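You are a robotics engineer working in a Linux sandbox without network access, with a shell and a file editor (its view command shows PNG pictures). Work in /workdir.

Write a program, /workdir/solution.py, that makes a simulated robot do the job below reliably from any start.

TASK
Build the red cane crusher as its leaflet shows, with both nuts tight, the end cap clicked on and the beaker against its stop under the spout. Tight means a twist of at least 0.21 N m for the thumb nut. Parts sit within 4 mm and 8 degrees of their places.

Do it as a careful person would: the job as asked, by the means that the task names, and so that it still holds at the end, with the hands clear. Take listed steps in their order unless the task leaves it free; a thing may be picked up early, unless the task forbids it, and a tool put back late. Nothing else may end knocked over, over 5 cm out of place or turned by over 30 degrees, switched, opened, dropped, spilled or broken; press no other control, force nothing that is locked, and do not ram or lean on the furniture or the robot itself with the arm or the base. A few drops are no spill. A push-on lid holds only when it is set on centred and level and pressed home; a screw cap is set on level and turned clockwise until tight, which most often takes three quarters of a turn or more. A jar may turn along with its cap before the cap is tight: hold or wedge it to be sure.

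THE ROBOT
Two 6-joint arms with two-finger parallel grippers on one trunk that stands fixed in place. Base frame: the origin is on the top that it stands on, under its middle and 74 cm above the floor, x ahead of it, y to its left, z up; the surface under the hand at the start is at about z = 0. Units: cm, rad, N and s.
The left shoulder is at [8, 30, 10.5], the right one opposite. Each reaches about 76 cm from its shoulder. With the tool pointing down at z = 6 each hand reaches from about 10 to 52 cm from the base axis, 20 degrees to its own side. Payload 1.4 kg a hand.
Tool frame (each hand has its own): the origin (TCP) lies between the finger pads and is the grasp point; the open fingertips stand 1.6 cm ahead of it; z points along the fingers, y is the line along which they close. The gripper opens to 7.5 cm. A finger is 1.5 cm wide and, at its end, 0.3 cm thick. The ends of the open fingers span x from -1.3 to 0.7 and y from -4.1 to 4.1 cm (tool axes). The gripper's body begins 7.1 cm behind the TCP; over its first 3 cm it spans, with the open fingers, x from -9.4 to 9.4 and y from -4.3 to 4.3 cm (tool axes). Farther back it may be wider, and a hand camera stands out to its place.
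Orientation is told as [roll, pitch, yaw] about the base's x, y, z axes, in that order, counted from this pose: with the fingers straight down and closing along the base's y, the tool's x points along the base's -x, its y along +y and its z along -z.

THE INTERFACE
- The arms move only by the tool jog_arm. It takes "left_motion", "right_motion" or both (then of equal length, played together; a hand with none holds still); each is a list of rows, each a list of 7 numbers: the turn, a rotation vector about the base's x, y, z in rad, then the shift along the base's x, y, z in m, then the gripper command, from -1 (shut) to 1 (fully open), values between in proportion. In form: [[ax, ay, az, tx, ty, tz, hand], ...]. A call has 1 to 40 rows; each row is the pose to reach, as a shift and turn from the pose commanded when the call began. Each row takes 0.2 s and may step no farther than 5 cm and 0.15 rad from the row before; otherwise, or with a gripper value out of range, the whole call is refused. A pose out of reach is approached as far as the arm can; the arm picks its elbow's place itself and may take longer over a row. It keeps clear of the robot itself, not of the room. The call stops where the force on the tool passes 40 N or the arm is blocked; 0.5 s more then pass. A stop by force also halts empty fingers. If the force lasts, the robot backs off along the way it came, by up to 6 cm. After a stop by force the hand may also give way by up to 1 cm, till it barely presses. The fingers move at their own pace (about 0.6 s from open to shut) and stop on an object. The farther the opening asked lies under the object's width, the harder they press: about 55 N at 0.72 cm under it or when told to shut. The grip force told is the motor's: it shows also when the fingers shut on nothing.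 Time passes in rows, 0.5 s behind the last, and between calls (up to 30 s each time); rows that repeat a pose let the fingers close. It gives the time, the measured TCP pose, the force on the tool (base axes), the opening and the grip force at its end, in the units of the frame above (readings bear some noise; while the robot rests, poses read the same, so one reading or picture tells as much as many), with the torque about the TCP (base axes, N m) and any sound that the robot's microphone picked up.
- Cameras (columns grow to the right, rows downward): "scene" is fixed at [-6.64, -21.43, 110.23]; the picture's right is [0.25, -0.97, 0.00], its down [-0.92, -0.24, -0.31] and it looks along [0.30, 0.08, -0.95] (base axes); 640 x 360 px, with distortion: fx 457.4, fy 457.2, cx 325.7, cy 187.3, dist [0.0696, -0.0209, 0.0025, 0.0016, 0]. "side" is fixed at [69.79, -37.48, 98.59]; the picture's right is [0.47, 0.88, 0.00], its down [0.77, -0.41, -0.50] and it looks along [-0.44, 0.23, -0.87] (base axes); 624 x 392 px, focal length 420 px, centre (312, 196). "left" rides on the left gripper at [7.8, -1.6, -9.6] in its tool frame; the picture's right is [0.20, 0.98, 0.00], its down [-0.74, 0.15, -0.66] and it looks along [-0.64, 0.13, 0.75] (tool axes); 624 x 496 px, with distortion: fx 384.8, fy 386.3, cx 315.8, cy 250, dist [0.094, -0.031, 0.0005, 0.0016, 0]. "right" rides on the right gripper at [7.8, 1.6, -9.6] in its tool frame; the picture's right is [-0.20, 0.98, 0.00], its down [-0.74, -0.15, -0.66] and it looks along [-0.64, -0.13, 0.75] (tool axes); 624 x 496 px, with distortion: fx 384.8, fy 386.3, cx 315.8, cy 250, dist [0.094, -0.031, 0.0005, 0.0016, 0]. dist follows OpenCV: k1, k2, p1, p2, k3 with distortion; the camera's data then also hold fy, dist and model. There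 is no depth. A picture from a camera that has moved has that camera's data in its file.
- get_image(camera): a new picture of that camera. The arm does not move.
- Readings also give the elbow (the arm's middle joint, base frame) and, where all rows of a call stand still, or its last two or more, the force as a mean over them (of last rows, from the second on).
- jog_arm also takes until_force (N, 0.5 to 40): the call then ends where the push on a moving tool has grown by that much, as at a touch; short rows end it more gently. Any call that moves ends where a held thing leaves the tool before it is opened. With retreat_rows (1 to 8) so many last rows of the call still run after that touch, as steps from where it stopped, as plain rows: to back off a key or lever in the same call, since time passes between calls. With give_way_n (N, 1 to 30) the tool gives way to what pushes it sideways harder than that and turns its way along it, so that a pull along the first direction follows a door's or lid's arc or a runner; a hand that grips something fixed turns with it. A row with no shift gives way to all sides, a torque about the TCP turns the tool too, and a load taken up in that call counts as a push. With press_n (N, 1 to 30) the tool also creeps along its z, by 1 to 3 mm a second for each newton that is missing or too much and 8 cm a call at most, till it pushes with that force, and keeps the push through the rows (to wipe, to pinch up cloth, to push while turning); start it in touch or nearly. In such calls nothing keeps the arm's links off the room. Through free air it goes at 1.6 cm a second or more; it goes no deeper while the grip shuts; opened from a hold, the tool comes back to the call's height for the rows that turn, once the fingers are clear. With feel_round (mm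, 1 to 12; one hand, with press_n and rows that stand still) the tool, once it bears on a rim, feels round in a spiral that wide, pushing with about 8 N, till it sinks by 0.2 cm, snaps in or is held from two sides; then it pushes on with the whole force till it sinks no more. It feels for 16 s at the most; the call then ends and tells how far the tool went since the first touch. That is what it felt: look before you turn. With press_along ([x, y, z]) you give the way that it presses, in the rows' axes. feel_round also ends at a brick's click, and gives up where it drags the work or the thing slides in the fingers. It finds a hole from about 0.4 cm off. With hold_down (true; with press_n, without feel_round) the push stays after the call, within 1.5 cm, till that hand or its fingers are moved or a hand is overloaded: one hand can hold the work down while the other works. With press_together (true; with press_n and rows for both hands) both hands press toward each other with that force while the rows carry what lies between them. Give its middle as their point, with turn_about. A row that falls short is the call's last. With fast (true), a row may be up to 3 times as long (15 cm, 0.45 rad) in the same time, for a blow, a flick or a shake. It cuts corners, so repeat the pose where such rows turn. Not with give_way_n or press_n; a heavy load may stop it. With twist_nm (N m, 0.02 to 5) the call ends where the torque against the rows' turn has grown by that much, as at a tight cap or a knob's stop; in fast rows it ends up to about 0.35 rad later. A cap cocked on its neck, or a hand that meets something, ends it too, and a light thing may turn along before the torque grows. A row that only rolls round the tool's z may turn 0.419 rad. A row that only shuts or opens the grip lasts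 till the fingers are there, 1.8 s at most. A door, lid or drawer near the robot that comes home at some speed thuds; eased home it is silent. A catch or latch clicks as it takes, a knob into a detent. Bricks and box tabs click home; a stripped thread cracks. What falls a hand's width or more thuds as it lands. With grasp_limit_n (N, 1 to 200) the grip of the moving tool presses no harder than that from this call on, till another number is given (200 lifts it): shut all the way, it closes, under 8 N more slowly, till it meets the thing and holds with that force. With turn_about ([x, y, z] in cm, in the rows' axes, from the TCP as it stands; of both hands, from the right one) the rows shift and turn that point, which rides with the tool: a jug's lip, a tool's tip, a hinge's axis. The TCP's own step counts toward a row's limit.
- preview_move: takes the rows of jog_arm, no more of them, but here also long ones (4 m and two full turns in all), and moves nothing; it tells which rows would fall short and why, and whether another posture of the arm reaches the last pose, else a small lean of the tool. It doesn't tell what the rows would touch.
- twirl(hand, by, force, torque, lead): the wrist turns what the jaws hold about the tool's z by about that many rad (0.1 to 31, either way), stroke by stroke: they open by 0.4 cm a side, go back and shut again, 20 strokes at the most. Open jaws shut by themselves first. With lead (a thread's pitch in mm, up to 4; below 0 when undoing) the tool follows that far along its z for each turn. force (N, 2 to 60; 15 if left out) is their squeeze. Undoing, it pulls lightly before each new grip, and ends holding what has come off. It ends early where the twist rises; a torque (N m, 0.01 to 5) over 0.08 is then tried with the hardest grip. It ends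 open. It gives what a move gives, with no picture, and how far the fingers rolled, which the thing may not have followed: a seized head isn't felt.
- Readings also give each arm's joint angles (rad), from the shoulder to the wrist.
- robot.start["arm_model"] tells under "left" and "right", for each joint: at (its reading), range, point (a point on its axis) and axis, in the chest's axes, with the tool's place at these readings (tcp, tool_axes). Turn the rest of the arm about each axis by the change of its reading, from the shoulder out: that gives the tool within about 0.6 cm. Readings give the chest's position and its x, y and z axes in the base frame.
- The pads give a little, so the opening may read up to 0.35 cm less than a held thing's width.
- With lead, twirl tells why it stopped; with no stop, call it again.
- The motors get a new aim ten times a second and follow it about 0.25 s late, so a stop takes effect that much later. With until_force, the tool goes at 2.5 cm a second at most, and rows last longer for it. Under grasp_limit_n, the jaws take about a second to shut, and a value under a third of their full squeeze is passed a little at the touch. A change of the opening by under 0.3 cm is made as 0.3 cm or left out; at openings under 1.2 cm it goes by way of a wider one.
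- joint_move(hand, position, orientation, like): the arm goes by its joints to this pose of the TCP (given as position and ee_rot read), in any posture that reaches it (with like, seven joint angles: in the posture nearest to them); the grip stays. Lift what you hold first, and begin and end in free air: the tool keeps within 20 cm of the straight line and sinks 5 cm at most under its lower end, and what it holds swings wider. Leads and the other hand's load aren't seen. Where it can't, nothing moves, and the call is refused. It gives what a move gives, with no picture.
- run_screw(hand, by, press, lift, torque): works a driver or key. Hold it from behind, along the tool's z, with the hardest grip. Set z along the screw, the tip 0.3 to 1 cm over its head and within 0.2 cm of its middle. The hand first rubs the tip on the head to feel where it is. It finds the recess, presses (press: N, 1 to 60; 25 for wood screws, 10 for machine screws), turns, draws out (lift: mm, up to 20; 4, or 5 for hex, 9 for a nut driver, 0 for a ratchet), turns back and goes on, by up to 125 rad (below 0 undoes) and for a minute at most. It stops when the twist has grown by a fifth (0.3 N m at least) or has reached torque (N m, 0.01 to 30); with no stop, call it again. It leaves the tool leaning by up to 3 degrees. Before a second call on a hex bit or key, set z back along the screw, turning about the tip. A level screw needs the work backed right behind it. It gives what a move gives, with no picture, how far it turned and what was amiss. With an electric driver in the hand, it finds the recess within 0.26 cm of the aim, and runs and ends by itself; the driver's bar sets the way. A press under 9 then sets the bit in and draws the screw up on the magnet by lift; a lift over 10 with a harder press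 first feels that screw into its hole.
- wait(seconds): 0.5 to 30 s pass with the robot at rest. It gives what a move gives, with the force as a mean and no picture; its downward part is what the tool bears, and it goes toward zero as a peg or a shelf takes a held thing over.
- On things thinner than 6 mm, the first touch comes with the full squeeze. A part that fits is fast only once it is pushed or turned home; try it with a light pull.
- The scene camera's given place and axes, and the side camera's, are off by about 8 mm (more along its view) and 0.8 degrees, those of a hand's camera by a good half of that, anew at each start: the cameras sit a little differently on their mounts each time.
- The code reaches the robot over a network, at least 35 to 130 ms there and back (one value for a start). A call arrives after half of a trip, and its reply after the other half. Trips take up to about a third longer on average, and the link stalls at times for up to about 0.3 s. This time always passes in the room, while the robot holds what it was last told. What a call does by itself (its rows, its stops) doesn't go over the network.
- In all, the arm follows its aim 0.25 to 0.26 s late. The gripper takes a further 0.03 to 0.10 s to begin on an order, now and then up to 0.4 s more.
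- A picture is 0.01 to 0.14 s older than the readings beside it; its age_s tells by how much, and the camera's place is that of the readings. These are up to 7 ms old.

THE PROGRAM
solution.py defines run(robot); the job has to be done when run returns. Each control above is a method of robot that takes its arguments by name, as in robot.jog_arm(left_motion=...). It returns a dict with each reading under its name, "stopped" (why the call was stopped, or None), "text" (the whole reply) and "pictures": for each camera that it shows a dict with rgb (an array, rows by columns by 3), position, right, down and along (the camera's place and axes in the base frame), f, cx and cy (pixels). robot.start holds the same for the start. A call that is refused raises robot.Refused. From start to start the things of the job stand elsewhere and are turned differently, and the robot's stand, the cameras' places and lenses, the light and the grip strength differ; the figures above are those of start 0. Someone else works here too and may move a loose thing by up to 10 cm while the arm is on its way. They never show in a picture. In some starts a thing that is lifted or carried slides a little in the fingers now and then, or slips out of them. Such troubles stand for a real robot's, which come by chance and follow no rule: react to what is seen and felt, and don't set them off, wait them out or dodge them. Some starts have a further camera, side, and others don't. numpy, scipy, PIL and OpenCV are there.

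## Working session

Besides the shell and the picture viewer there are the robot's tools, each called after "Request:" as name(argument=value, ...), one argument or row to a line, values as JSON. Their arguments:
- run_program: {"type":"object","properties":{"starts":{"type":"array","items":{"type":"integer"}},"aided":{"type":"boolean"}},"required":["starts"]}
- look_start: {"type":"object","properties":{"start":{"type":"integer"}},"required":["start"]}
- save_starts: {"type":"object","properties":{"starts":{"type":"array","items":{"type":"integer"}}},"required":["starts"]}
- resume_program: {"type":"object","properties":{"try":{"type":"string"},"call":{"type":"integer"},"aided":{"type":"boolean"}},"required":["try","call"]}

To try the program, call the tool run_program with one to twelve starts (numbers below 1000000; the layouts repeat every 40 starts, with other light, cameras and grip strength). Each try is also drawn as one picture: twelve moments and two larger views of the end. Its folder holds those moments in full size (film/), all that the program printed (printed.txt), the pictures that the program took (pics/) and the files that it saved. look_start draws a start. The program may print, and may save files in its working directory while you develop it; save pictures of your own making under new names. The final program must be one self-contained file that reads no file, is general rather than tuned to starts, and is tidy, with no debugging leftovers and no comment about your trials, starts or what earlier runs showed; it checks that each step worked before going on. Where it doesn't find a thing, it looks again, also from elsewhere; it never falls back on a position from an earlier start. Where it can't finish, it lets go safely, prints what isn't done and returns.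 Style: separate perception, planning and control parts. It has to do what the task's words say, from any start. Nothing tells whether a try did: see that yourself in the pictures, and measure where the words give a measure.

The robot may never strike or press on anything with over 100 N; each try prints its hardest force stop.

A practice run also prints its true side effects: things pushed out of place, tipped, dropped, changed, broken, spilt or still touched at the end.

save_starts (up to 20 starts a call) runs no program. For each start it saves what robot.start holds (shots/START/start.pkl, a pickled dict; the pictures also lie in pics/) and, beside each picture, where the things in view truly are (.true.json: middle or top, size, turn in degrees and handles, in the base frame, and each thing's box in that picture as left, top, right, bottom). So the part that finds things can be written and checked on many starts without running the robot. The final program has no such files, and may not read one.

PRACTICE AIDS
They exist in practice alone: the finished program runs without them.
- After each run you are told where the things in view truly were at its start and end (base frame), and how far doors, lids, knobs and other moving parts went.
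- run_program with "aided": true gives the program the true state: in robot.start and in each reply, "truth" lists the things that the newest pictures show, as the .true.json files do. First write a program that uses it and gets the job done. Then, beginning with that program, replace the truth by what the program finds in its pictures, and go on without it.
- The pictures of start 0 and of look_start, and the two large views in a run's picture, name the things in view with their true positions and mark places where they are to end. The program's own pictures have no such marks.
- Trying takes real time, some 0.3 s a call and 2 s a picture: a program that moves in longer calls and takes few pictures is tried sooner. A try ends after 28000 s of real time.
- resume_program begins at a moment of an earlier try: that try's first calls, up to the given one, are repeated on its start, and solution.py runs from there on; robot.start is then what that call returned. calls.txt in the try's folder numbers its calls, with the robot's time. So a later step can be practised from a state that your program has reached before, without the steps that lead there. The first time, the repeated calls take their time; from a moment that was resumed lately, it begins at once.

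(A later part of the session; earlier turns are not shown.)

```bash
cd /workdir; cat src/h_path.py src/b_arm.py
```

```text
# ======================================================================================================================
# Planning
# ======================================================================================================================

class Space:
    """What one arm, with the balls that ride on its tool, has to keep clear of."""

    def __init__(self, arm, riding, solids, other_arm=(np.full((1, 3), 999.0), np.ones(1)), floor=0.0):
        self.arm, self.riding, self.other_arm, self.floor = arm, riding, other_arm, floor
        solids = list(solids) + TRUNK
        self.at, self.half = np.array([s.at for s in solids]), np.array([s.half for s in solids])
        self.round = np.array([s.round for s in solids])
        self.is_trunk = np.arange(len(solids)) >= len(solids) - len(TRUNK)
        cells = np.unique(np.floor(riding[:, :3] / 7 + 0.5), axis=0, return_inverse=True)[1].ravel()
        ends = len(riding) + np.cumsum([0] + [len(LINK_BALLS[link]) for link in (3, 2, 1)])
        self.groups = [np.flatnonzero(cells == k) for k in range(cells.max() + 1)]
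        self.groups += [np.arange(a, b) for a, b in zip(ends, ends[1:])]

    def _distances(self, points, which):
        p = np.abs((points - self.at[which, None, :3, 3]) @ self.at[which, :3, :3])
        is_round = self.round[which, None]
        d = np.stack([np.where(is_round, np.hypot(p[..., 0], p[..., 1]), p[..., 0]),
                      np.where(is_round, -99, p[..., 1]), p[..., 2]], -1) - self.half[which, None]
        return norm(np.maximum(d, 0)) + np.minimum(d.max(-1), 0)

    def clearance(self, q, enough=4.0, slope=0.0):
        """The least gap in each posture, told up to `enough`. The robot's own parts count as larger than they are.
        With a slope, gaps count the less the farther from the fingertips they lie."""
        q = np.atleast_2d(q)
        gap = np.full(len(q), -9.0)
        valid = self.arm.room(q) > 0
        if valid.any():
            gap[valid] = np.concatenate([self._gaps(part, enough, slope)
                                         for part in np.array_split(q[valid], valid.sum() // 300 + 1)])
        return gap

    def _gaps(self, q, enough, slope):
        points, radii = self.arm.balls(q, self.riding)
        far = np.r_[norm(self.riding[:, :3]), np.full(len(radii) - len(self.riding), 30.0)]
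        radii = radii + slope * np.maximum(far - 2.5, 0)
        wrist, upper = self.groups[-3], self.groups[-1]
        hand = np.arange(wrist[-1] + 1)
        gap = np.minimum(enough, (points[:, hand, 2] - radii[hand]).min(1) - self.floor)
        for group in self.groups:
            middles = points[:, group].mean(1)
            reach = (norm(points[0, group] - middles[0]) + radii[group]).max()
            pad = 1.2 * (self.is_trunk & self.round)
            near = self._distances(middles, slice(None)) - pad[:, None] < reach + gap
            which, posture = np.nonzero(near & ~(self.is_trunk & (group is upper))[:, None])
            found = self._distances(points[posture[:, None], group], which) - radii[group]
            np.minimum.at(gap, posture, found.min(1) - pad[which])
        large = np.flatnonzero(radii > 0.45)
        for mine, (others, sizes), pad in ((large[large <= wrist[-1]], (points[:, upper], radii[upper]), 1.0),
                                           (large, self.other_arm, 2.8)):
            apart = (dot(points[:, mine], points[:, mine])[..., None] + dot(others, others)[..., None, :]
                     - 2 * points[:, mine] @ np.swapaxes(others, -1, -2))
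            gap = np.minimum(gap, (np.sqrt(np.maximum(apart, 0)) - radii[mine, None] - sizes).min((1, 2)) - pad)
        ahead = dot(points[:, wrist].mean(1) - self.arm.foot()[:3, 3], heading(-self.arm.side * q[:, 0]))
        return np.where(ahead > 11.5, gap, -9.0)

    def line_is_free(self, a, b, margin):
        sweep = np.abs(b - a) @ [50, 45, 40, 24, 17, 13]
        share = np.linspace(0, 1, int(sweep / 2.5) + 2)[:, None]
        return all(self.clearance(a + (b - a) * part, margin + 0.1).min() >= margin
                   for part in (share[len(share) // 8::4], share) if len(part))

    def way_out(self, q, wanted, rng):
        """Postures that lead from a tight place to one with a `wanted` gap, in short moves that come no nearer."""
        way, gap = [q], self.clearance(q)[0]
        for _ in range(5):
            if gap >= wanted:
                break
            tool = self.arm.tool(way[-1])
            plain = unit([Z, Z - tool[:3, 2], -tool[:3, 2]])
            shifts = unit(np.r_[plain, plain, plain, plain[rng.integers(3, size=51)] + rng.normal(0, 0.7, (51, 3))])
            shifts *= np.r_[np.repeat((2.0, 4.5, 7.5), 3), rng.uniform(1, 7, 51)][:, None]
            turns = rng.normal(0, 0.07, (60, 3)) * (np.arange(60) >= 30)[:, None]
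            ends = self.arm.joints_for(nudged(tool, np.c_[turns, shifts]))
            ends = ends[self.arm.room(ends) > 0.02]
            along = way[-1] + (ends - way[-1]) * np.array([0.07, 0.2, 0.35, 0.5, 0.65, 0.8, 1])[:, None, None]
            gaps = self.clearance(along.reshape(-1, 6), wanted + 0.3).reshape(7, -1)
            merit = gaps.mean(0) + gaps[-1] - 2 * travel_between(ends, way[-1])
            usable = np.flatnonzero((gaps.min(0) > min(gap - 0.03, 0.8 * gap)) & (gaps[-1] > gap + 0.1))
            if len(usable):
                best = usable[(merit + 3 * np.minimum(gaps.min(0) - gap, 0))[usable].argmax()]
                way, gap = way + [ends[best]], gaps[-1, best]
        return way

    def path(self, start, goal, rng):
        """Postures from start to goal between which the joints may go straight."""
        ends = self.clearance(np.array([start, goal])).min()
        for margin in (2.2, 1.3, 0.6):
            least = min(margin, ends - 0.1)
            if least < margin and margin > 1.5 and ends > 1.4:
                continue
            if self.line_is_free(start, goal, least):
                return [start, goal]
            way = self._grow(start, goal, least, rng)
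            if way:
                return self._shorten(way, least, rng)
        raise Trouble(f"no free way for the {self.arm.hand} arm")

    def _grow(self, start, goal, margin, rng):
        weights = np.array([2.0, 2.0, 1.7, 1.0, 0.7, 0.4])
        trees = [([start], [-1]), ([goal], [-1])]
        for _ in range(12):
            samples = start + (goal - start) * rng.uniform(-0.1, 1.1, (40, 1)) + rng.normal(0, 0.3, (40, 6))
            samples[:, 1:4] -= rng.uniform(0, 1, (40, 1)) * [0.3, 0.45, 0.0]
            for sample in samples[self.clearance(samples) > margin + 0.5][:14]:
                joined = []
                for nodes, parents in trees:
                    for k in np.argsort(norm((np.array(nodes) - sample) * weights))[:2]:
                        if self.line_is_free(nodes[k], sample, margin):
                            nodes.append(sample)
                            parents.append(k)
                            joined.append(len(nodes) - 1)
                            break
                if len(joined) == 2:
                    halves = [[], []]
                    for half, (nodes, parents), k in zip(halves, trees, joined):
                        while k >= 0:
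                            half.append(nodes[k])
                            k = parents[k]
                    return halves[0][::-1] + halves[1][1:]
        return None

    def _shorten(self, way, margin, rng):
        k = 1
        while k < len(way) - 1:
            if self.line_is_free(way[k - 1], way[k + 1], margin):
                del way[k]
                continue
            middle = (way[k - 1] + way[k + 1]) / 2
            for share in (0.6, 0.3):
                tried = way[k] + share * (middle - way[k])
                if all(self.line_is_free(tried, way[k + d], margin) for d in (-1, 1)):
                    way[k] = tried
                    break
            k += 1
        return way


def travel_between(a, b):
    return norm((a - b) * [2.0, 2.0, 1.7, 1.0, 0.7, 0.5])


def view_postures(space, points, distances, rng, count):
    """Free postures, drawn at random, in which the arm's camera looks at one of the points past the fingers."""
    arm, many = space.arm, 60 * count
    turns = rng.uniform([-np.pi, -1.5, -0.5], [np.pi, 0.8, 0.5], (many, 3))
    axes = rot_about(Z, turns[:, 0]) @ rot_about(Y, turns[:, 1]) @ rot_about(X, turns[:, 2]) @ TOOL_DOWN
    rays = unit(rng.uniform([-0.2, -0.36, 1], [0.2, -0.1, 1], (many, 3))) @ arm.mount()[:3, :3].T
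    sights = rays * rng.uniform(*distances, (many, 1)) + arm.mount()[:3, 3]
    q = arm.joints_for(pose(points[rng.integers(len(points), size=many)] - (axes @ sights[..., None])[..., 0], axes))
    q = q[arm.room(q) > 0.07][:6 * count]
    return q[space.clearance(q) > 2.3][:count]


def imagined(space, lens, posture, other_arm):
    """The picture, but for its pixels, that an arm's camera would take in a posture."""
    arm = space.arm
    balls = arm.balls(posture, space.riding), other_arm
    return Picture(lens, arm.hand, posture, Frame(arm.tool(posture) @ arm.mount(), None), balls)


def plan_views(space, lens, points, count, distances, rng, screens, earlier, tries):
    """Postures from which the arm's camera sees the points well, each from another side than the views before it.
    `earlier` are pictures that were taken already."""
    q = view_postures(space, points, distances, rng, tries)

    def sighting(picture):
        rays = picture.eye() - points
        seen = picture.shows(points, 25, 0.4)
        seen[seen] = unhidden(points[seen], picture.eye(), screens)
        steep = np.clip(unit(rays)[:, 2] / 0.6, 0.15, 1)
        return seen * steep * np.minimum(1, 1.3 * distances[0] / norm(rays)) ** 1.5, unit(rays)

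    if not len(q):
        return []
    quality, rays = (np.array(column) for column in zip(*[sighting(imagined(space, lens, posture, space.other_arm))
                                                         for posture in q]))
    known, chosen = np.zeros_like(quality), []
    taken = [sighting(picture) for picture in earlier]
    for _ in range(count):
        for good, ray in taken:
            known += good * (0.7 + 3 * np.exp((dot(rays, ray) - 1) / 0.08))
        merit = (quality / (1 + known) ** 1.5).mean(1)
        if merit.max() <= 0:
            break
        chosen.append(q[merit.argmax()])
        taken = [(quality[merit.argmax()], rays[merit.argmax()])]
    return chosen


def in_short_order(start, postures):
    ordered, left = [start], list(postures)
    while left:
        ordered.append(left.pop(int(np.argmin(travel_between(np.array(left), ordered[-1])))))
    return ordered[1:]


# ======================================================================================================================
# The robot's build
# ======================================================================================================================

SIDE = {"left": 1, "right": -1}
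OTHER = {"left": "right", "right": "left"}
JOINT_LOW = np.array([-2.2, -1.3, 0.5, -1.52, 0.3, -2.04])
JOINT_HIGH = np.array([2.0, 2.0, 3.0, 1.52, 2.84, 2.04])
LINK_STEPS = np.array([[2, 0, 0], [0, 0, 26.41], [-6, 0, 24.5], [0, 0, 7.4], [0, 0, 0], [4.4, 0, 16.63]])
LINK_MASSES = ((1, (0, 0, 13), 1.5), (2, (-3, 0, 12), 1.0), (3, (0, 0, 3.7), 0.45), (5, (0, 0, 6), 1.15))
TOOL_DOWN = np.diag([-1.0, 1.0, -1.0])
FULL_OPENING = 7.5
FINGER_TIP = 1.62
FINGER_EDGE = 0.8
# The finger, level by level along the tool's z: z, x of its slanted side, thickness.
FINGER = np.array([[-7.0, -9.3, 2.4], [-5.4, -9.3, 2.3], [-4.8, -7.5, 2.1], [-4.0, -5.8, 1.85], [-3.0, -4.5, 1.5],
                   [-1.0, -2.6, 0.75], [0.0, -1.7, 0.55], [FINGER_TIP, -0.35, 0.22]])
FOOT_PLATES = [block((2.3, 9.7), (20 * side, 40 * side), (-1, 0.4)) for side in (1, -1)]
TRUNK = FOOT_PLATES + [tube(4.2, -1, 8, at=(6, 30)), tube(4.2, -1, 8, at=(6, -30)), tube(5.3, -1, 8.5),
                       rod((1, 0, 7), (-15, 0, 53), 2.2), tube(10, 52, 74, at=(-12, 0)),
                       block((-8, 4.5), (-23, 23), (-1, 12))]


class Arm:
    """An arm's kinematics. Its values tell how it differs from its drawing: the offsets of its joints' readings, the
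    joints' sag per N m, and the steps of the camera's mount and of the arm's foot."""
    EXPECTED = np.r_[np.zeros(6), np.array([0, 0.08, 0.1, 0.3, 1.0, 0.5]) * DEG, np.zeros(12)]
    SPREAD = np.r_[np.array([0.3, 1.2, 1.2, 3, 2, 2, 0.01, 0.06, 0.06, 0.2, 0.4, 0.3, 0.6, 0.6, 0.6]) * DEG,
                   [0.4] * 3, np.array([0.4, 1.0, 0.3]) * DEG, 1.5, 0.5, 0.5]

    def __init__(self, hand):
        self.hand, self.side, self.values = hand, SIDE[hand], self.EXPECTED.copy()
        self.axes = np.array([-self.side * Z, Y, Y, Y, -self.side * X, -self.side * Z])
        self.failed_in = []

    def foot(self):
        return nudged(pose((6.0, 30.0 * self.side, 10.5)), self.values[18:])

    def mount(self):
        """The camera's pose in the tool frame."""
        along = unit([-0.643, 0.1332 * self.side, 0.7543])
        right = unit(np.cross(along, Z))
        return nudged(pose((7.83, -1.62 * self.side, -9.65), np.c_[right, np.cross(along, right), along]),
                      self.values[12:18])

    def frames(self, q):
        """The frames of the six links, each at its joint, and of the tool: shape (..., 7, 4, 4)."""
        turns = rot((np.asarray(q) - [0, 0, 0, 0, np.pi / 2, 0])[..., None] * self.axes)
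        foot = self.foot()
        frames, axes, origin = [], foot[:3, :3], foot[:3, 3]
        for j in range(6):
            axes = axes @ turns[..., j, :, :]
            frames.append(pose(origin, axes))
            origin = origin + axes @ LINK_STEPS[j]
        return np.stack(frames + [pose(origin, axes)], -3)

    def tool(self, q):
        return self.frames(q)[..., 6, :, :]

    def jacobian(self, q, point):
        """Turn (rows 0 to 2) and shift (rows 3 to 5) of a point that rides on the tool, for each joint."""
        frames = self.frames(q)[..., :6, :, :]
        axes = (frames[..., :3, :3] @ self.axes[..., None])[..., 0]
        return np.swapaxes(np.concatenate([axes, np.cross(axes, point[..., None, :] - frames[..., :3, 3])], -1), -1, -2)

    def torques(self, q, load=0.0):
        """The torque (N m) about each joint of the arm's weight and of a load (kg) in its fingers."""
        frames = self.frames(q)
        axes = (frames[..., :6, :3, :3] @ self.axes[..., None])[..., 0]
        torques = np.zeros(np.shape(q))
        for link, middle, mass in LINK_MASSES + ((6, (0, 0, 0), load),):
            arms = carry(frames[..., link, :, :], middle)[..., None, :] - frames[..., :6, :3, 3]
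            torques += dot(np.cross(arms, -0.0981 * mass * Z), axes) * (np.arange(6) <= link)
        return torques

    def joints_for(self, t):
        """The joints that give tool poses, elbow up; NaN where out of reach."""
        t = inverse(self.foot()) @ t
        x, z = t[..., :3, 0], t[..., :3, 2]
        wrist = t[..., :3, 3] - LINK_STEPS[5, 0] * x - LINK_STEPS[5, 2] * z
        azimuth = np.arctan2(wrist[..., 1], wrist[..., 0])
        out, across = heading(azimuth), heading(azimuth + np.pi / 2)
        link = unit(z - dot(z, across)[..., None] * across)
        fourth = wrist - LINK_STEPS[3, 2] * link
        radius, height = dot(fourth, out) - LINK_STEPS[0, 0], fourth[..., 2]
        upper, fore = norm(LINK_STEPS[1:3])
        cosine = (radius ** 2 + height ** 2 - upper ** 2 - fore ** 2) / (2 * upper * fore)
        bend = np.arccos(np.where(np.abs(cosine) < 1, cosine, np.nan))
        q2 = np.arctan2(radius, height) - np.arctan2(fore * np.sin(bend), upper + fore * np.cos(bend))
        q3 = bend + np.arctan2(-LINK_STEPS[2, 0], LINK_STEPS[2, 2])
        q4 = wrap(np.arctan2(dot(link, out), link[..., 2]) - q2 - q3)
        q5 = np.arccos(np.clip(-self.side * dot(z, across), -1, 1))
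        unrolled = np.cross(across, link)
        q6 = -self.side * np.arctan2(dot(np.cross(unrolled, x), z), dot(unrolled, x))
        return np.stack([-self.side * azimuth, q2, q3, q4, q5, q6], -1)

    def true_joints(self, read, load=0.0):
        return read + self.values[:6] + self.values[6:12] * self.torques(read, load)

    def read_joints(self, true, load=0.0):
        guess = true - self.values[:6]
        return guess + true - self.true_joints(guess, load)

    def room(self, q):
        """How far true postures are from the joints' ends and from the stretched elbow and wrist."""
        read = q - self.values[:6]
        return np.nan_to_num(np.minimum(read - JOINT_LOW, JOINT_HIGH - read).min(-1), nan=-1.0)

    def camera(self, read):
        """The camera's pose for read joints, and its step for a change of each of the values."""
        true, foot = self.true_joints(read), self.foot()
        tool = self.tool(true)
        camera = tool @ self.mount()
        rates, by_foot = self.jacobian(true, camera[:3, 3]), np.eye(6)
        by_foot[3:, :3] = -skew(camera[:3, 3] - foot[:3, 3])
        return camera, np.c_[rates, rates * self.torques(read), np.kron(np.eye(2), tool[:3, :3]), by_foot]

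    def balls(self, q, riding):
        """Middles and radii of balls that fill the arm, with the balls that ride on the tool first."""
        frames = self.frames(q)
        groups = [(6, riding)] + [(link, LINK_BALLS[link]) for link in (3, 2, 1)]
        return (np.concatenate([carry(frames[..., link, :, :], balls[:, :3]) for link, balls in groups], -2),
                np.concatenate([balls[:, 3] for _, balls in groups]))


def _finger_balls():
    balls, z = [], FINGER_TIP - 0.11
    while z > -6.5:
        back, thickness = (np.interp(z, FINGER[:, 0], FINGER[:, k]) for k in (1, 2))
        radius, pitch = thickness / 2, max(0.4, thickness * 0.75)
        first, last = back + 1.2 * radius, FINGER_EDGE - radius
        balls += [(x, radius, z, radius) for x in np.linspace(first, last, int(np.ceil((last - first) / pitch)) + 1)]
        z -= pitch
    return np.array(balls)


def _row_of_balls(a, b, radius, count):
    return np.c_[np.linspace(a, b, count), np.full(count, radius)]


FINGER_BALLS = _finger_balls()
PALM_BALLS = np.c_[lattice(np.linspace(-8.2, -0.4, 5), np.linspace(-3.2, 3.2, 4), [-7.2]), np.full(20, 1.4)]
LINK_BALLS = {1: np.r_[_row_of_balls((0, 0, 0), (0, 0, 22), 3.6, 6), [[0, 0, 26.4, 4.8]]],
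              2: np.r_[[[-5.5, 0, 3, 4.6]], _row_of_balls((-6, 0, 8), (-6, 0, 20), 3.4, 4), [[-6, 0, 24.5, 4.6]]],
              3: np.array([[-5.5, 0, 7.0, 3.5], [-8.0, 0, 7.4, 3.5]])}


def hand_balls(hand, opening):
    """Balls (x, y, z, radius) that fill the fingers, the gripper's body and the camera, in the tool frame."""
    finger = FINGER_BALLS + [0, opening / 2, 0, 0]
    across = -SIDE[hand] * 1.8
    return np.r_[finger, finger * [1, -1, 1, 1], PALM_BALLS, _row_of_balls((-4.4, 0, -10), (-4.4, 0, -17), 3.3, 4),
                 [[-8, 0, -9.3, 1.7]], _row_of_balls((0, 0.2 * across, -12), (7, across, -11), 0.9, 6),
                 [[9.0, across, -10.7, 2.0]]]
```

```bash
cd /workdir; cat src/c_shape.py; cat dev/devrun.py; cat mk.sh tr.sh lg.sh keep.sh; cat tmp/e5.py
```

```text
# ======================================================================================================================
# The kit
# ======================================================================================================================

class Shape:
    """A part as solids: `rough` ones to keep clear of, `fine` ones whose edges are matched with pictures."""

    def __init__(self, fine, rough=None, rings=(), lines=(), pitch=0.16):
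        """Further edges may be given: `rings` as (x, y, z, radius, outward z), `lines` as (a, b, outward)."""
        self.fine, self.rough, self.pitch = fine, rough or fine, pitch
        rows = np.concatenate([edge for solid in fine if not solid.smooth for edge in self._edges_of(solid)])
        turn = np.linspace(0, 2 * np.pi, 8, endpoint=False)[:, None] + np.pi / 8
        around = np.cos(turn) * rows[:, None, 6:9] + np.sin(turn) * np.cross(rows[:, 3:6], rows[:, 6:9])[:, None]
        free = ~np.any([solid.holds(rows[:, None, :3] + 0.04 * around) for solid in fine], 0)
        rows[:, 6:9] = unit((around * free[..., None]).sum(1))
        rows = [rows[np.isin(free.sum(1), (1, 2, 3, 5, 6, 7))]]
        for x, y, z, radius, outward in rings:
            rows.append(self._ring((x, y), radius, z))
            rows[-1][:, 6:9] = outward * Z
        self.sides = [(s, inverse(s.at), self._line(*(np.outer((-1, 1), Z) * s.half), X)) for s in fine if s.round]
        self.creases = np.concatenate(rows + [self._line(*np.array(line, float)) for line in lines])
        points = self.creases[:, :3]
        self.middle = (points.min(0) + points.max(0)) / 2
        self.size = norm(points - self.middle).max()

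    def _ring(self, middle, radius, z):
        count = max(14, int(2 * np.pi * radius / self.pitch))
        out = heading(np.arange(count) * 2 * np.pi / count)
        return np.c_[(*middle, z) + radius * out, np.cross(Z, out), out, np.full(count, 2 * np.pi * radius / count)]

    def _line(self, a, b, out):
        count = int(norm(b - a) / self.pitch + 0.013) + 1
        share = (np.arange(count)[:, None] + 0.5) / count
        return np.c_[a + (b - a) * share, np.tile([*unit(b - a), *out, norm(b - a) / count], (count, 1))]

    @staticmethod
    def placed(rows, t):
        turned = (rows[:, :9].reshape(-1, 3) @ t[:3, :3].T).reshape(-1, 9)
        turned[:, :3] += t[:3, 3]
        return np.hstack([turned, rows[:, 9:]])

    def _edges_of(self, solid):
        circles = list(solid.bores) + [(0, 0, solid.half[0])] * solid.round
        edges = [self._ring((x, y), r, end * solid.half[2]) for x, y, r in circles for end in (-1, 1)]
        if not solid.round:
            for axis, a, b in itertools.product(range(3), (-1, 1), (-1, 1)):
                ends = [np.roll([end, a, b], axis) * solid.half for end in (-1, 1)]
                edges.append(self._line(*ends, np.roll(Y, axis)))
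        return [self.placed(rows, solid.at) for rows in edges]

    def edges(self, eye):
        """Rows (point, tangent, outward direction, length) of the creases and of the outlines seen from `eye`."""
        rows = [self.creases]
        for solid, into, line in self.sides:
            x, y, _ = carry(into, eye)
            swing = np.arccos(min(1.0, solid.half[0] / np.hypot(x, y)))
            for angle in np.arctan2(y, x) + np.array([-swing, swing]):
                side = line.copy()
                side[:, 6:8] = np.cos(angle), np.sin(angle)
                side[:, :2] = side[:, 6:8] * solid.half[0]
                rows.append(self.placed(side, solid.at))
        return np.concatenate(rows)


@dataclass(eq=False)
class Grip:
    """The fingers close across `width` about a point of a part, which then lies about `depth` ahead of the TCP. Where
    `past` is given, the fingertips reach just so far past that point along the part's axis, from its top and from its
    bottom."""
    point: tuple
    width: float
    depth: float = 1.0
    past: tuple = None
    effort: float = 0.0
    turns: int = 24


@dataclass(eq=False)
class Kind:
    """A kind of part, with its z along its axis. `signs` tell how it looks, its tints first, `rests` the tilts about its x
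    in which it lies, and `fold` tells how often it repeats about its axis (0 if it is round). `puts` holds the tilts in
    which it may be let go on the table, each with the tilt that it then takes."""
    name: str
    shape: Shape
    signs: tuple = ()
    rests: tuple = (0,)
    fold: int = 0
    grips: tuple = ()
    puts: tuple = ((0, 0),)
    mass: float = 0.02

    def __post_init__(self):
        rim = np.concatenate([heading(np.arange(16) * np.pi / 8) + end * Z for end in (-1, 1)])
        self.hulls = [carry(s.at, (rim if s.round else lattice(*[(-1, 1)] * 3)) * s.half) for s in self.shape.rough]
        self.corners = np.concatenate(self.hulls)
        self.balls = np.concatenate([_balls_of(solid) for solid in self.shape.rough])
        self.centre = np.average([s.at[:3, 3] for s in self.shape.rough], 0, [s.half.prod() for s in self.shape.rough])

    def resting(self, axes, middle, level):
        """The pose in which the part, so turned, stands on a level with its middle over a point."""
        origin = np.r_[middle[:2], 0] - axes @ self.shape.middle
        origin[2] = level - (self.corners @ axes[2]).min()
        return pose(origin, axes)


def _balls_of(solid):
    radius = min(solid.half.min(), 1.2)
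    counts = np.ceil(2 * (solid.half - radius) / max(radius, 0.6) - 0.01).astype(int) + 1
    points = lattice(*[np.linspace(radius - half, half - radius, n) for half, n in zip(solid.half, counts)])
    if solid.round:
        points[:, :2] *= np.abs(points[:, :2]).max(1, keepdims=True) / np.maximum(norm(points[:, :2], True), 1e-9)
    return np.c_[carry(solid.at, points), np.full(len(points), 1.15 * radius)]


SOCKETS = ((-3.1, 1.55), (3.1, 1.55), (0.0, 4.85))
STUDS = ((-8.2, 3.2), (8.2, 3.2))
BOARD_TOP, BASE_TOP, TRAY_FLOOR, SOCKET_TOP, STUD_TOP = 1.2, 1.6, 8.0, 9.2, 18.6
PLATE_TOP, THREAD = 17.1, 0.75
STOP_MIDDLE = np.array([0.0, -5.62, 0.0])


def _base_shape():
    fine = [block((-11.5, 11.5), (-9, 9), (0, BASE_TOP)), block((-7, 7), (0.45, 5.95), (BASE_TOP, 7)),
            block((-10.5, 10.5), (-1.3, 7.7), (7, TRAY_FLOOR)), block((-1.3, 1.3), (-4, -1.3), (7.7, 7.95)),
            block((-10.5, 10.5), (7.4, 7.7), (TRAY_FLOOR, 8.7))]
    for side in (-1, 1):
        fine += [block((10.2 * side, 10.5 * side), (-1.3, 7.4), (TRAY_FLOOR, 8.7)),
                 block((1.0 * side, 10.2 * side), (-1.3, -1.0), (TRAY_FLOOR, 8.7)),
                 block((1.1 * side, 1.3 * side), (-4, -1.3), (7.95, 8.2))]
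    fine += [tube(0.4, TRAY_FLOOR, STUD_TOP, at=at) for at in STUDS]
    fine += [tube(1.41, TRAY_FLOOR, SOCKET_TOP, 0.92, at) for at in SOCKETS]
    stop = [block((2.63, 2.93), (-1.18, 1.18), (BASE_TOP, 2.35)).moved(pose(STOP_MIDDLE) @ spin(k * np.pi / 4))
            for k in range(5)]
    return Shape(fine, fine + stop, pitch=0.3)


def _roll_shape(top):
    return Shape([tube(0.59, 0, 1.5), tube(2.14, 1.5, 7.4), tube(0.59, 7.4, top)], pitch=0.2)


def _gear_shape():
    tooth = np.array([[1.82, -0.29, 0], [2.2, -0.23, 0], [2.55, -0.09, 0]])
    outline = np.concatenate([carry(spin(k * np.pi / 6), np.r_[tooth, tooth[::-1] * [1, -1, 1]]) for k in range(12)])
    sides = list(zip(outline, np.roll(outline, -1, 0)))
    teeth = [block((1.7, 2.45), (-0.15, 0.15), (0, 1), smooth=True).moved(spin(k * np.pi / 6)) for k in range(12)]
    return Shape([tube(1.2, 1, 2, 0.63), tube(1.82, 0, 1, 0.63, smooth=True)] + teeth,
                 [tube(1.2, 1, 2), tube(2.55, 0, 1)], rings=[(0, 0, 0, 0.6, -1)],
                 lines=[(a, b, unit(np.cross(b - a, Z))) for a, b in sides] + [(a + Z, b + Z, Z) for a, b in sides])


def _crank_shape():
    end = (8.8, 0)
    arm = [tube(1.3, 0, 2, 0.62), block((1, 8.8), (-0.73, 0.73), (0.4, 1.3)), tube(1, 0, 1.6, at=end)]
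    handle = [tube(r, z0, z1, at=end, smooth=True) for r, z0, z1 in ((0.85, 1.6, 2.8), (1.1, 2.8, 5.4), (1, 5.4, 6.25))]
    return Shape(arm + handle, arm + [tube(1.15, 1.6, 6.6, at=end)], rings=[(*end, 6.6, 0.6, 1)], pitch=0.2)


def _plate_shape():
    holes = [(x, y - 3.2, 0.46) for x, y in STUDS] + [(x, y - 3.2, 0.93) for x, y in SOCKETS]
    return Shape([block((-10, 10), (-3, 3), (0, 0.8), holes)], pitch=0.2)


def _stand_shape():
    """A leaflet's stand: the card leans towards +x, over the foot sheet, on two gussets."""
    lean = pose(axes=rot_about(Y, 25.3 * DEG))
    card, sheet = block((0, 0.3), (-21.1, 21.1), (0, 29.6)).moved(lean), block((0, 17.2), (-21.1, 21.1), (0, 0.25))
    tip, top = np.array([16.1, 0, 0.25]), carry(lean, (0.3, 0, 23))
    slope = pose(tip, rot_onto(Z, unit(top - tip)))
    gussets = [block((-deep, 0), (y - 0.15, y + 0.15), (low, high)).moved(slope)
               for y in (-12.7, 12.7) for deep, low, high in ((13, -1, 9), (8.5, 9, 15), (4, 15, 21.4))]
    return Shape([card, sheet], [card, sheet] + gussets, pitch=0.5,
                 lines=[(top + y * Y, tip + y * Y, unit([1, 0, 0.3])) for y in (-12.7, 12.7)])


BASE = Kind("base", _base_shape())
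BUSH = Kind("bush", Shape([tube(0.87, 0, 1.1, 0.63), tube(1.25, 1.1, 1.55, 0.63, smooth=True),
                           tube(1.25, 1.1, 1.7, 0.78)], [tube(0.87, 0, 1.1), tube(1.25, 1.1, 1.7)]),
            ("brass",), (0, 180, 71, 90), 0,
            [Grip((0, 0, 1.4), 2.5, past=(0.68, 0.18)), Grip((0, 0, 0.45), 1.74, past=(0.3, 0.5), effort=0.2),
             Grip((0, 0, 1.4), 2.5, 1.3, past=(0.1, 0.1), effort=5.0)],
            ((0, 0), (71, 71), (103, 71)))
SHORT_ROLL = Kind("short roll", _roll_shape(11.3), ("grey", "black", "ribbed", "thick"), (0, 90), 0,
                  [Grip((0, 0, 5.0), 4.28, 0.0), Grip((0, 0, 6.4), 4.28, 0.4), Grip((0, 0, 9.3), 1.18, 0.0, effort=0.3),
                   Grip((0, 0, 3.2), 4.28, 1.25, effort=6.0), Grip((0, 0, 5.6), 4.28, 1.25, effort=6.0),
                   Grip((0, 0, 8.6), 1.18, effort=4.0), Grip((0, 0, 10.6), 1.18, effort=4.0)],
                  ((90, 90),), 0.3)
LONG_ROLL = Kind("long roll", _roll_shape(14.4), SHORT_ROLL.signs, (0, 90), 0,
                 SHORT_ROLL.grips + [Grip((0, 0, 12.0), 1.18, 0.4, effort=0.4)], ((90, 90),), 0.3)
ROLLS = (SHORT_ROLL, LONG_ROLL)
SLEEVE = Kind("sleeve", Shape([tube(0.94, 0, 8.3, 0.55)]), ("black", "grey", "thin"), (0, 90), 0,
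              [Grip((0, 0, 6.6), 1.88, 0.4), Grip((0, 0, 4.2), 1.88)], ((0, 0), (90, 90)), 0.03)
PLATE = Kind("top plate", _plate_shape(), ("red",), (0,), 1,
             [Grip((x, 0, 0.4), 6.0, past=(0.65, 0.65), turns=2) for x in (0, -3, 3, -6.6, 6.6)]
             + [Grip((x, 0, 0.4), 6.0, past=(0.27, 0.27), effort=3.0, turns=2) for x in (0, -3, 3)], mass=0.17)
NUT = Kind("thumb nut", Shape([tube(0.87, 0, 0.5, 0.5), tube(1.47, 0.5, 1.5, 0.42)]), ("brass",), (0, 90, 55, 180), 0,
           [Grip((0, 0, 1.0), 2.9, past=(0.65, 0.35))], ((0, 0), (20, 0), (90, 90), (103, 90)))
GEAR = Kind("gear", _gear_shape(), ("black", "grey"), (0, 180, 24, 150), 12, [Grip((0, 0, 1.6), 2.4, past=(0.5, 0.3))],
            ((0, 0), (30, 0), (90, 90)), 0.03)
CRANK = Kind("crank", _crank_shape(), ("grey",), (0, 85, -85), 1,
             [Grip((0, 0, 1.3), 2.6, past=(0.9, 0.5)), Grip((8.8, 0, 4.2), 2.2, effort=4.0),
              Grip((8.8, 0, 3.3), 2.2, 1.3, effort=8.0)],
             ((0, 0), (89, 89), (-89, -89)), 0.06)
CAP = Kind("end cap", Shape([tube(1.2, 0, 1.25)], [tube(1.2, 0, 1.6)], rings=[(0, 0, 0, 0.66, -1)]), ("black",),
           (0, 180, 90), 0, [Grip((0, 0, 0.75), 2.4, past=(0.5, 0.55))], ((0, 0), (20, 0), (90, 90), (103, 90)))
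BEAKER = Kind("beaker", Shape([tube(2.52, 0, 0.2, smooth=True), tube(2.52, 0, 4.8, 2.37)], [tube(2.52, 0, 4.8)],
                              pitch=0.25), ("grey",), (0, 25, 90), 0, [Grip((0, 0, 3.4), 5.04, 0.4)],
              ((0, 0), (20, 0), (90, 90)))
TILE = block((-14, 14), (-14, 14), (0, BOARD_TOP))
BOARDS = {1: Shape([TILE] + [tube(1.6, BOARD_TOP, 2.9, 0.66, (9.05, y)) for y in (-8.5, 0, 8.5)], pitch=0.3),
          -1: Shape([TILE], [TILE] + [block((6.3, 13.7), (y - 0.5, y + 0.5), (1.2, 2.2)) for y in (-5, 5)], pitch=0.3)}
STAND = _stand_shape()


@dataclass(eq=False)
class Seat:
    """A part's place in the base's frame, to which it comes from the direction `out`. On its way it enters or passes
    something at each of the distances in `gates`, and it falls the last `drop` on its own. `shaft` is the seat of the
    roll over whose shaft it goes."""
    kind: Kind
    place: tuple
    gates: tuple
    drop: float = 0.0
    shaft: "Seat" = None
    out: tuple = (0, 0, 1)

    def offset(self, at):
        """How far a part's pose lies before the seat, and how far beside its way."""
        offset = at[:3, 3] - self.place
        return offset @ self.out, norm(np.cross(offset, self.out))


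ROLL_SEATS = [Seat(kind, (*at, 8.3), (1.5,)) for kind, at in zip((LONG_ROLL, SHORT_ROLL, SHORT_ROLL), SOCKETS[::-1])]


def _on_shaft(kind, roll, z, gates=(), drop=0.0):
    top = roll.place[2] + roll.kind.corners[:, 2].max()
    return Seat(kind, (*roll.place[:2], z), (top - z, *gates), drop, roll)


SEATS = ([Seat(BUSH, (*roll.place[:2], 8.1), (1.1,), 0.45) for roll in ROLL_SEATS] + ROLL_SEATS
         + [Seat(SLEEVE, (*at, TRAY_FLOOR), (STUD_TOP - TRAY_FLOOR,)) for at in STUDS]
         + [Seat(PLATE, (0, 3.2, 16.3), (6.4, 3.3, 2.3))]
         + [_on_shaft(BUSH, roll, 16.0, (1.1,), 0.45) for roll in ROLL_SEATS]
         + [Seat(NUT, (*at, PLATE_TOP + THREAD), (STUD_TOP - PLATE_TOP - THREAD,)) for at in STUDS]
         + [_on_shaft(GEAR, roll, 17.7, (1.0,) * (roll.kind is SHORT_ROLL)) for roll in ROLL_SEATS]
         + [_on_shaft(CRANK, ROLL_SEATS[0], 19.7), _on_shaft(CAP, ROLL_SEATS[0], 21.7),
            Seat(BEAKER, (0, -5.6, BASE_TOP + 0.1), (1.3,), out=(0, -0.995, 0.1))])
COUNTS = {seat.kind: sum(other.kind is seat.kind for other in SEATS) for seat in SEATS}
import sys,pickle,time,os,importlib.util,traceback,glob
def load():
    spec=importlib.util.spec_from_file_location('crusher',BUILD);m=importlib.util.module_from_spec(spec);sys.modules['crusher']=m;spec.loader.exec_module(m);return m
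LOG=open('log.txt','w')
def devlog(*a):
    print(*[np.round(x,2) if isinstance(x,(np.ndarray,float)) else x for x in a],file=LOG,flush=True)
class Spy:
    """counts calls, keeps the metadata of pictures"""
    def __init__(s,r): s.r=r;s.start=r.start;s.Refused=r.Refused;s.n=0;s.last=r.start;s.meta=[];s.drive=None;s.rec=[];s.truth=r.start.get('truth')
    def __getattr__(s,k):
        f=getattr(s.r,k)
        def call(**a):
            r=f(**a);s.n+=1
            if k=='get_image':
                c=a['camera'];s.truth=r.get('truth');s.meta.append(dict(n=s.n,cam=c,lens={x:y for x,y in r['pictures'][c].items() if x!='rgb'},last={x:y for x,y in s.last.items() if x not in('pictures','truth','text','arm_model')},truth=r.get('truth')))
                pickle.dump(s.meta,open('meta.pkl','wb'))
            else:
                s.last=r
                odd=[(x,r[x]) for x in r if not x.startswith(('left_','right_','time_s','text','pictures','truth','chest','head')) and r[x] and 'joints allow' not in x and 'stops so far' not in x and 'stopped in' not in x]
                if odd: devlog('  !',s.n,k,odd)
            return r
        return call
def which_start(robot):
    p=np.r_[robot.start['left_position'],robot.start['right_position']]
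    T=pickle.load(open('/workdir/tmp/startpos.pkl','rb'));return min(T,key=lambda s:norm(T[s]-p))
def unpack_scene(d):
    K={k.name:k for k in COUNTS};S=Scene(Part(BASE,Frame(d['base'],None)),d['wood'] if isinstance(d['wood'],tuple) else tuple(tuple(d['wood'][h]) for h in HANDS))
    S.boards=[(BOARDS[k],Frame(a,None)) for k,a in d['boards']];S.stands=[(STAND,Frame(a,None)) for a in d['stands']];S.clutter=[Solid(*c) for c in d['clutter']]
    S.parts=[Part(K[n],Frame(grounded(S,K[n],a),doubt(3*DEG,.2))) for n,a in d['parts']];return S
def dev_setup(robot,H):
    s=which_start(robot);d=pickle.load(open(f'/workdir/tmp/scene{s}.pkl','rb'))
    for h in HANDS:
        t=H.drive.tool(h);az=-SIDE[h]*H.drive.joints(h)[0]
        H.drive.play(h,H.drive.line(h,nudged(t,np.r_[-0.45*heading(az+np.pi/2),-2,0,13]),step=2))
    for h in HANDS: H.arms[h].values=d['values'][h].copy()
    H.scene=unpack_scene(d);H.unseen=[];H.floor=0.;devlog('start',s,os.getcwd());return s
NPIC=[0]
def snap(outlines,part):
    """drawn outlines, one panel a picture"""
    ims=[];name=part.kind.name[:3];centre=part.middle() if part.kind in(PLATE,CRANK) else part.frame.world()[:3,3];half=max(4.5,min(12,1.2*part.kind.shape.size))
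    for p in dict.fromkeys(o.picture for o in outlines):
        if centre is None: c,k=p.size/2,1.
        else: c,dep=p.project(centre);k=250/(half*p.focal[0]/dep)
        A=np.array([[-k,0,250+k*c[0]],[0,-k,250+k*c[1]]]);im=cv2.warpAffine((255*(p.rgb[:,:,::-1]/255.)**0.8).astype(np.uint8),A,(500,500),flags=cv2.INTER_CUBIC)
        for o in outlines:
            if o.picture is p and len(o.rows):
                for x in o.lay()[1]@A[:,:2].T+A[:,2]: cv2.circle(im,tuple(np.round(x*16).astype(int)),11,(255,255,0),-1,cv2.LINE_AA,4)
        ims.append(im)
    NPIC[0]+=1;devlog('  v%03d'%NPIC[0]);ims and cv2.imwrite('v%03d_%s.jpg'%(NPIC[0],name),np.hstack(ims))
REC=[]
def record(drive):
    play=drive.play
    def logged(hand,*a,**k):
        r=play(hand,*a,**k);R=drive.readings
        REC.append(dict(hand=hand,aim=drive.aim[hand].copy(),read=drive.read(hand),f=R[hand+'_ft_force'],m=R[hand+'_moment'],load=drive.load[hand],stop=r,t=R['time_s']));pickle.dump(REC,open('rec.pkl','wb'));return r
    drive.play=logged
def save_state(W,robot,tag):
    """checkpoint for resume_program"""
    S=W.scene;d=W.drive
    part=lambda p:(p.kind.name,p.frame.at,p.frame.cov,SEATS.index(p.seat) if p.seat else None)
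    st=dict(values={h:W.arms[h].values for h in HANDS},base=S.base.frame.at,wood=S.wood,boards=[(1 if len(sh.fine)>1 else -1,f.at) for sh,f in S.boards],stands=[f.at for _,f in S.stands],clutter=[(c.at,c.half,c.round) for c in S.clutter],parts=[],
        full=[part(p) for p in S.parts],held={h:part(p) for h,p in W.held.items()},drive={k:getattr(d,k) for k in('aim','lead','push','asked','load','wish','readings','lenses')},more={k:getattr(W,k) for k in('done',) if hasattr(W,k)})
    st['drive']['readings']={k:v for k,v in d.readings.items() if k not in('pictures','truth','arm_model')}
    pickle.dump(st,open('ck_%03d_%s.pkl'%(robot.n,tag),'wb'));devlog('== checkpoint',robot.n,tag,'t=%.0f cpu=%.0f'%(d.readings['time_s'],time.process_time()))
def resume(robot,f):
    st=pickle.load(open(glob.glob('/workdir/runs/'+f+'*.pkl')[0],'rb'));K={k.name:k for k in COUNTS}
    robot.start=dict(st['drive']['readings'],pictures=st['drive']['lenses']);robot.last=robot.start;robot.n=int(f.split('ck_')[1][:3]);W=Builder(robot);S=W.scene=unpack_scene(st)
    for h in HANDS: W.arms[h].values=st['values'][h]
    W.unseen=[];W.floor=0.;vars(W.drive).update(st['drive']);vars(W).update(st['more'])
    S.parts=[Part(K[n],Frame(a,c,S.base.frame if k is not None else None),None if k is None else SEATS[k]) for n,a,c,k in st['full']]
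    W.held={h:Part(K[n],Frame(a,c,Frame(W.drive.tool(h)@W.arms[h].mount(),None))) for h,(n,a,c,k) in st['held'].items()};return W

def dump_scene(W,f):
    S=W.scene
    pickle.dump(dict(values={h:W.arms[h].values for h in HANDS},base=S.base.frame.at,wood=S.wood,boards=[(1 if len(sh.fine)>1 else -1,fr.at) for sh,fr in S.boards],stands=[fr.at for _,fr in S.stands],clutter=[(c.at,c.half,c.round) for c in S.clutter],parts=[(p.kind.name,p.frame.at) for p in S.parts]),open(f,'wb'))
def full(robot,ck=None,last=20):
    robot=Spy(robot);t0=time.time();W=resume(robot,ck) if ck else Builder(robot);end='done'
    try:
        if not ck: W.survey();dump_scene(W,'scene.pkl');devlog('missing',[k.name for k in W.scene.missing()])
        for seat in SEATS[W.done:last]:
            save_state(W,robot,'s%02d'%W.done);devlog('real %.0f'%(time.time()-t0));W.persist(seat);W.done+=1
    except Trouble as e: end=str(e)
    except Exception as e: devlog(traceback.format_exc());end=repr(e)
    save_state(W,robot,'end')
    try: W.leave()
    except Exception as e: devlog(traceback.format_exc())
    LOG.flush();T=sum('TROUBLE' in l for l in open('log.txt'))
    print(W.done,end,'| %d troubles, %d pics, real %.0f cpu %.0f sim %.0f'%(T,len(robot.meta),time.time()-t0,time.process_time(),W.drive.readings['time_s']))
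#!/bin/bash
# mk.sh FILE : dev build; solution.py loads the concatenated sources as module M and runs FILE
cd /workdir; mkdir -p build; B=/workdir/build/b$(date +%d%H%M%S).py; cat src/*.py > $B
(echo "import os;os.environ['OMP_NUM_THREADS']='1';os.environ['OPENBLAS_NUM_THREADS']='1'"; echo "BUILD='$B'"; cat dev/devrun.py; echo "M=load();M.log=devlog;M.snap=snap;globals().update({k:v for k,v in vars(M).items() if not k.startswith('__')});cv2.setNumThreads(1);np.set_printoptions(precision=2,suppress=True,linewidth=200)"; cat $1) > solution.py
python3 -m py_compile solution.py $B
#!/bin/bash
# tr.sh RUN : legs and troubles, compact
for d in /workdir/runs/$1*; do echo "-- $(basename $d)"; grep -E "^(LEG|TROUBLE|PASS|missing|Traceback)" $d/log.txt | awk '/^LEG/{k=$2; next} /^TROUBLE/{$1=""; print k ":" $0; next} /^missing \[\]/{next} /^PASS/{next} {print}' | uniq -c | sed -e 's/  */ /g;s/the //g' | tr '\n' ';' | cut -c1-${2:-1500}; echo; done
#!/bin/bash
# lg.sh RUN FROM TO : log between the LEG lines of two seats, compact
awk -v a="LEG $2 " -v b="LEG $3 " 'index($0,a)==1{p=1} index($0,b)==1{p=0} p' /workdir/runs/$1/log.txt | grep -v -E "${4:-^XXX}" | sed -e 's/  */ /g;s/\[ /[/g;s/ \]/]/g' | cut -c1-${5:-170}
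#!/bin/bash
for d in /workdir/runs/$1_start*; do [ -d $d/pics ] && mkdir -p $d/keep && cp -l $d/pics/*.png $d/keep/; done; true
def run(robot): full(robot)
```

```bash
cd /workdir; ./tr.sh 026 900; ./lg.sh 026_start2 3 4 '^(slide|  v|measure|off|side)' 260 | head -40
```

```text
-- 026_start16
 1 missing ['beaker']; 1 4: short roll has shifted in fingers; 1 4: left hand cannot bring part there as it holds it; 8 4: no place to set short roll down;

-- 026_start2
 6 3: left arm stopped on its way (left hand out of reach, approached as far as arm can); 1 4: short roll has shifted in fingers; 1 10: bush is not where it was; 1 11: fingers did not get bush; 1 11: bush is not where it was; 1 11: fingers did not get bush; 7 11: bush is not where it was;

-- 026_start22
 2 8: top plate is not where it was; 8 8: no place to set top plate down;

-- 026_start4
 1 10: left arm stopped on its way (stopped in row 20 (left hand): held thing left tool; commanded pose is now measured one); 1 11: fingers did not get bush; 1 15: fingers did not get gear; 2 17: crank has shifted in fingers; 1 17: crank is not where it was; 1 18: right arm stopped on its way (stopped in row 9 (right hand): held thing left tool; commanded pose is now measured one); 4 18: no end cap is to be found; 5 18: no hand can take end cap up;

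LEG 3 long roll left [7.14 45.2 2.14] 67.5 (0, 0, 5.0) False 2.9
sighted long roll [0.3 -0.26 0.03] 198 0.84
 ! 201 jog_arm [('left hand out of reach, approached as far as the arm can', "row 1 (row 1: the arm would meet the robot's body; short by 0.8 cm and 0.017 rad)")]
TROUBLE the left arm stopped on its way (left hand out of reach, approached as far as the arm can)
plan long roll 1.5 2.3
LEG 3 long roll left [7.44 44.94 2.17] 67.5 (0, 0, 5.0) False 3.76
 ! 210 jog_arm [('left hand out of reach, approached as far as the arm can', "row 9 (row 9: the arm would meet the robot's body; short by 0.8 cm and 0.017 rad)")]
TROUBLE the left arm stopped on its way (left hand out of reach, approached as far as the arm can)
plan long roll 1.8 2.2
LEG 3 long roll left [7.44 44.94 2.17] 60.0 (0, 0, 6.4) False 3.92
sighted long roll [-0.1 -0.05 -0.01] 194 0.81
sighted long roll [0.05 0.05 0.16] 191 0.78
 ! 223 jog_arm [('left hand out of reach, approached as far as the arm can', "row 1 (row 1: the arm would meet the robot's body; short by 0.7 cm and 0.035 rad)")]
TROUBLE the left arm stopped on its way (left hand out of reach, approached as far as the arm can)
plan long roll 1.2 2.6
LEG 3 long roll left [7.39 44.94 2.32] 75.0 (0, 0, 5.0) False 3.76
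sighted long roll [-0.09 0.09 -0.14] 217 0.77
 ! 236 jog_arm [('left hand out of reach, approached as far as the arm can', "row 2 (row 2: the arm would meet the robot's body; short by 0.7 cm and 0.0 rad)")]
TROUBLE the left arm stopped on its way (left hand out of reach, approached as far as the arm can)
plan long roll 2.3 2.5
LEG 3 long roll left [7.31 45.03 2.18] 75.0 (0, 0, 6.4) False 4.78
sighted long roll [0.05 -0.14 0.06] 181 0.85
sighted long roll [0.07 0.01 0.05] 194 0.82
 ! 245 jog_arm [('left hand out of reach, approached as far as the arm can', "row 1 (row 1: the arm would meet the robot's body; short by 0.4 cm and 0.0 rad)")]
TROUBLE the left arm stopped on its way (left hand out of reach, approached as far as the arm can)
plan long roll 2.0 2.6
LEG 3 long roll left [7.43 44.9 2.29] 75.0 (0, 0, 5.0) False 4.54
 ! 253 jog_arm [('left hand out of reach, approached as far as the arm can', "row 4 (row 4: the arm would meet the robot's body; short by 0.3 cm and 0.0 rad)")]
TROUBLE the left arm stopped on its way (left hand out of reach, approached as far as the arm can)
plan long roll 3.5 2.3
LEG 3 long roll left [7.43 44.9 2.29] 60.0 (0, 0, 9.3) False 5.79
sighted long roll [-0.05 0.11 0.21] 172 0.74
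sighted long roll [0.07 0. -0.01] 182 0.74
at grasp [0.01 -0.06 -0.23]
closed long roll -0.05 54.7
hold 0.79 [0.03 -0.03 -0.06 -0.04 -0.03 0.07]
hold 0.71 [-0.05 -5.84 0.09 -0.5 0.04 0.74]
peck 1.5 0.72 [-0.16 0.08 0.] [1.8, 0.5, -2.5] 1.13
VERIFY long roll 0.73 293.06 [0.2 0.13 0.05] [-0.8 0.01] 112.22
== checkpoint 281 s04 t=682 cpu=123
```

```bash
cd /workdir; ./lg.sh 026_start2 11 12 '^(slide|  v|measure|off|side)' 200 | head -70; ls runs/026_start2 | grep ck_
```

```text
LEG 11 bush left [49.02 65.68 1.1] -142.5 (0, 0, 0.45) True 9.96
sighted bush [-0.03 -0.04 -0.07] 120 0.67
sighted bush [0.15 -0.01 -0.02] 127 0.67
at grasp [0.03 0.09 -0.01]
closed bush -0.92 0.6
TROUBLE the fingers did not get the bush
inspect [49.14 65.63 1.45] 3 3 bush -24.12 0.29
ok bush [41.92 64.23 2.04] 235 0.83 180
plan bush 1.6 8.3
LEG 11 bush left [41.92 64.23 2.04] -142.5 (0, 0, 0.45) True 9.86
sighted bush [-0.15 0.06 0.] 117 0.34
TROUBLE the bush is not where it was
inspect [41.92 64.23 2.39] 3 3 bush 112.04 0.77
inspect [41.95 64.18 2.02] 6 5 bush 218.93 0.82
ok bush [41.93 64.22 2.04] 219 0.82 180
plan bush 2.3 8.3
LEG 11 bush left [41.93 64.22 2.04] -142.5 (0, 0, 0.45) True 10.54
sighted bush [-0.04 0.09 0.01] 147 0.49
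sighted bush [-0.16 -0.01 0.02] 137 0.46
at grasp [-0.01 0.02 -0.04]
closed bush 0.41 59.8
TROUBLE the fingers did not get the bush
inspect [41.72 64.29 2.39] 3 3 bush 117.51 0.78
inspect [41.76 64.17 2.05] 5 5 bush 225.25 0.85
ok bush [41.79 64.15 2.04] 225 0.85 180
plan bush 3.4 7.8
LEG 11 bush left [41.79 64.15 2.04] -135.0 (0, 0, 0.45) True 11.22
sighted bush [0.14 -0.07 0.08] 146 0.33
TROUBLE the bush is not where it was
inspect [41.79 64.15 2.39] 3 3 bush 76.98 0.64
inspect [41.71 64.22 2.04] 5 5 bush 184.84 0.74
ok bush [41.88 64.12 2.04] 185 0.74 180
plan bush 3.8 8.2
LEG 11 bush left [41.88 64.12 2.04] -142.5 (0, 0, 0.45) True 12.08
sighted bush [0.07 -0.11 0.05] 146 0.46
sighted bush [-0.08 -0.02 0.02] 138 0.41
TROUBLE the bush is not where it was
inspect [41.95 64.01 2.39] 3 3 bush 148.1 0.83
ok bush [41.87 64.22 2.04] 148 0.83 180
plan bush 4.9 7.8
LEG 11 bush left [41.87 64.22 2.04] -135.0 (0, 0, 0.45) True 12.7
sighted bush [-0.13 0.08 0.05] 146 0.46
sighted bush [-0.16 -0.06 0.03] 132 0.39
TROUBLE the bush is not where it was
inspect [41.74 64.29 2.39] 3 3 bush 117.71 0.76
inspect [41.68 64.23 2.04] 5 5 bush 210.61 0.79
ok bush [41.73 64.21 2.04] 211 0.79 180
plan bush 6.1 8.2
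LEG 11 bush left [41.73 64.21 2.04] -142.5 (0, 0, 0.45) True 14.37
sighted bush [-0. 0.04 -0.04] 148 0.45
TROUBLE the bush is not where it was
inspect [41.73 64.21 2.39] 3 3 bush 118.73 0.77
inspect [41.82 64.27 2.05] 5 5 bush 171.81 0.74
ok bush [41.81 64.32 2.04] 172 0.74 180
plan bush 7.0 7.7
LEG 11 bush left [41.81 64.32 2.04] -135.0 (0, 0, 0.45) True 14.71
sighted bush [-0.03 0.14 0.01] 129 0.25
TROUBLE the bush is not where it was
inspect [41.81 64.32 2.39] 3 3 bush 142.91 0.83
inspect [41.77 64.2 2.09] 5 5 bush 185.06 0.75
ok bush [41.77 64.18 2.04] 185 0.75 180
plan bush 7.6 8.2
LEG 11 bush left [41.77 64.18 2.04] -142.5 (0, 0, 0.45) True 15.81
sighted bush [-0.08 0.07 0.07] 147 0.39
TROUBLE the bush is not where it was
inspect [41.77 64.18 2.39] 3 3 bush 83.56 0.66
inspect [41.76 64.21 2.01] 5 5 bush 215.9 0.8
ok bush [41.75 64.22 2.04] 216 0.8 180
plan bush 8.5 8.3
LEG 11 bush left [41.75 64.22 2.04] -142.5 (0, 0, 0.45) True 16.82
ck_132_s00.pkl
ck_152_s01.pkl
ck_174_s02.pkl
ck_195_s03.pkl
ck_281_s04.pkl
ck_309_s05.pkl
ck_331_s06.pkl
ck_358_s07.pkl
ck_386_s08.pkl
ck_433_s09.pkl
ck_458_s10.pkl
ck_497_s11.pkl
ck_676_end.pkl
```

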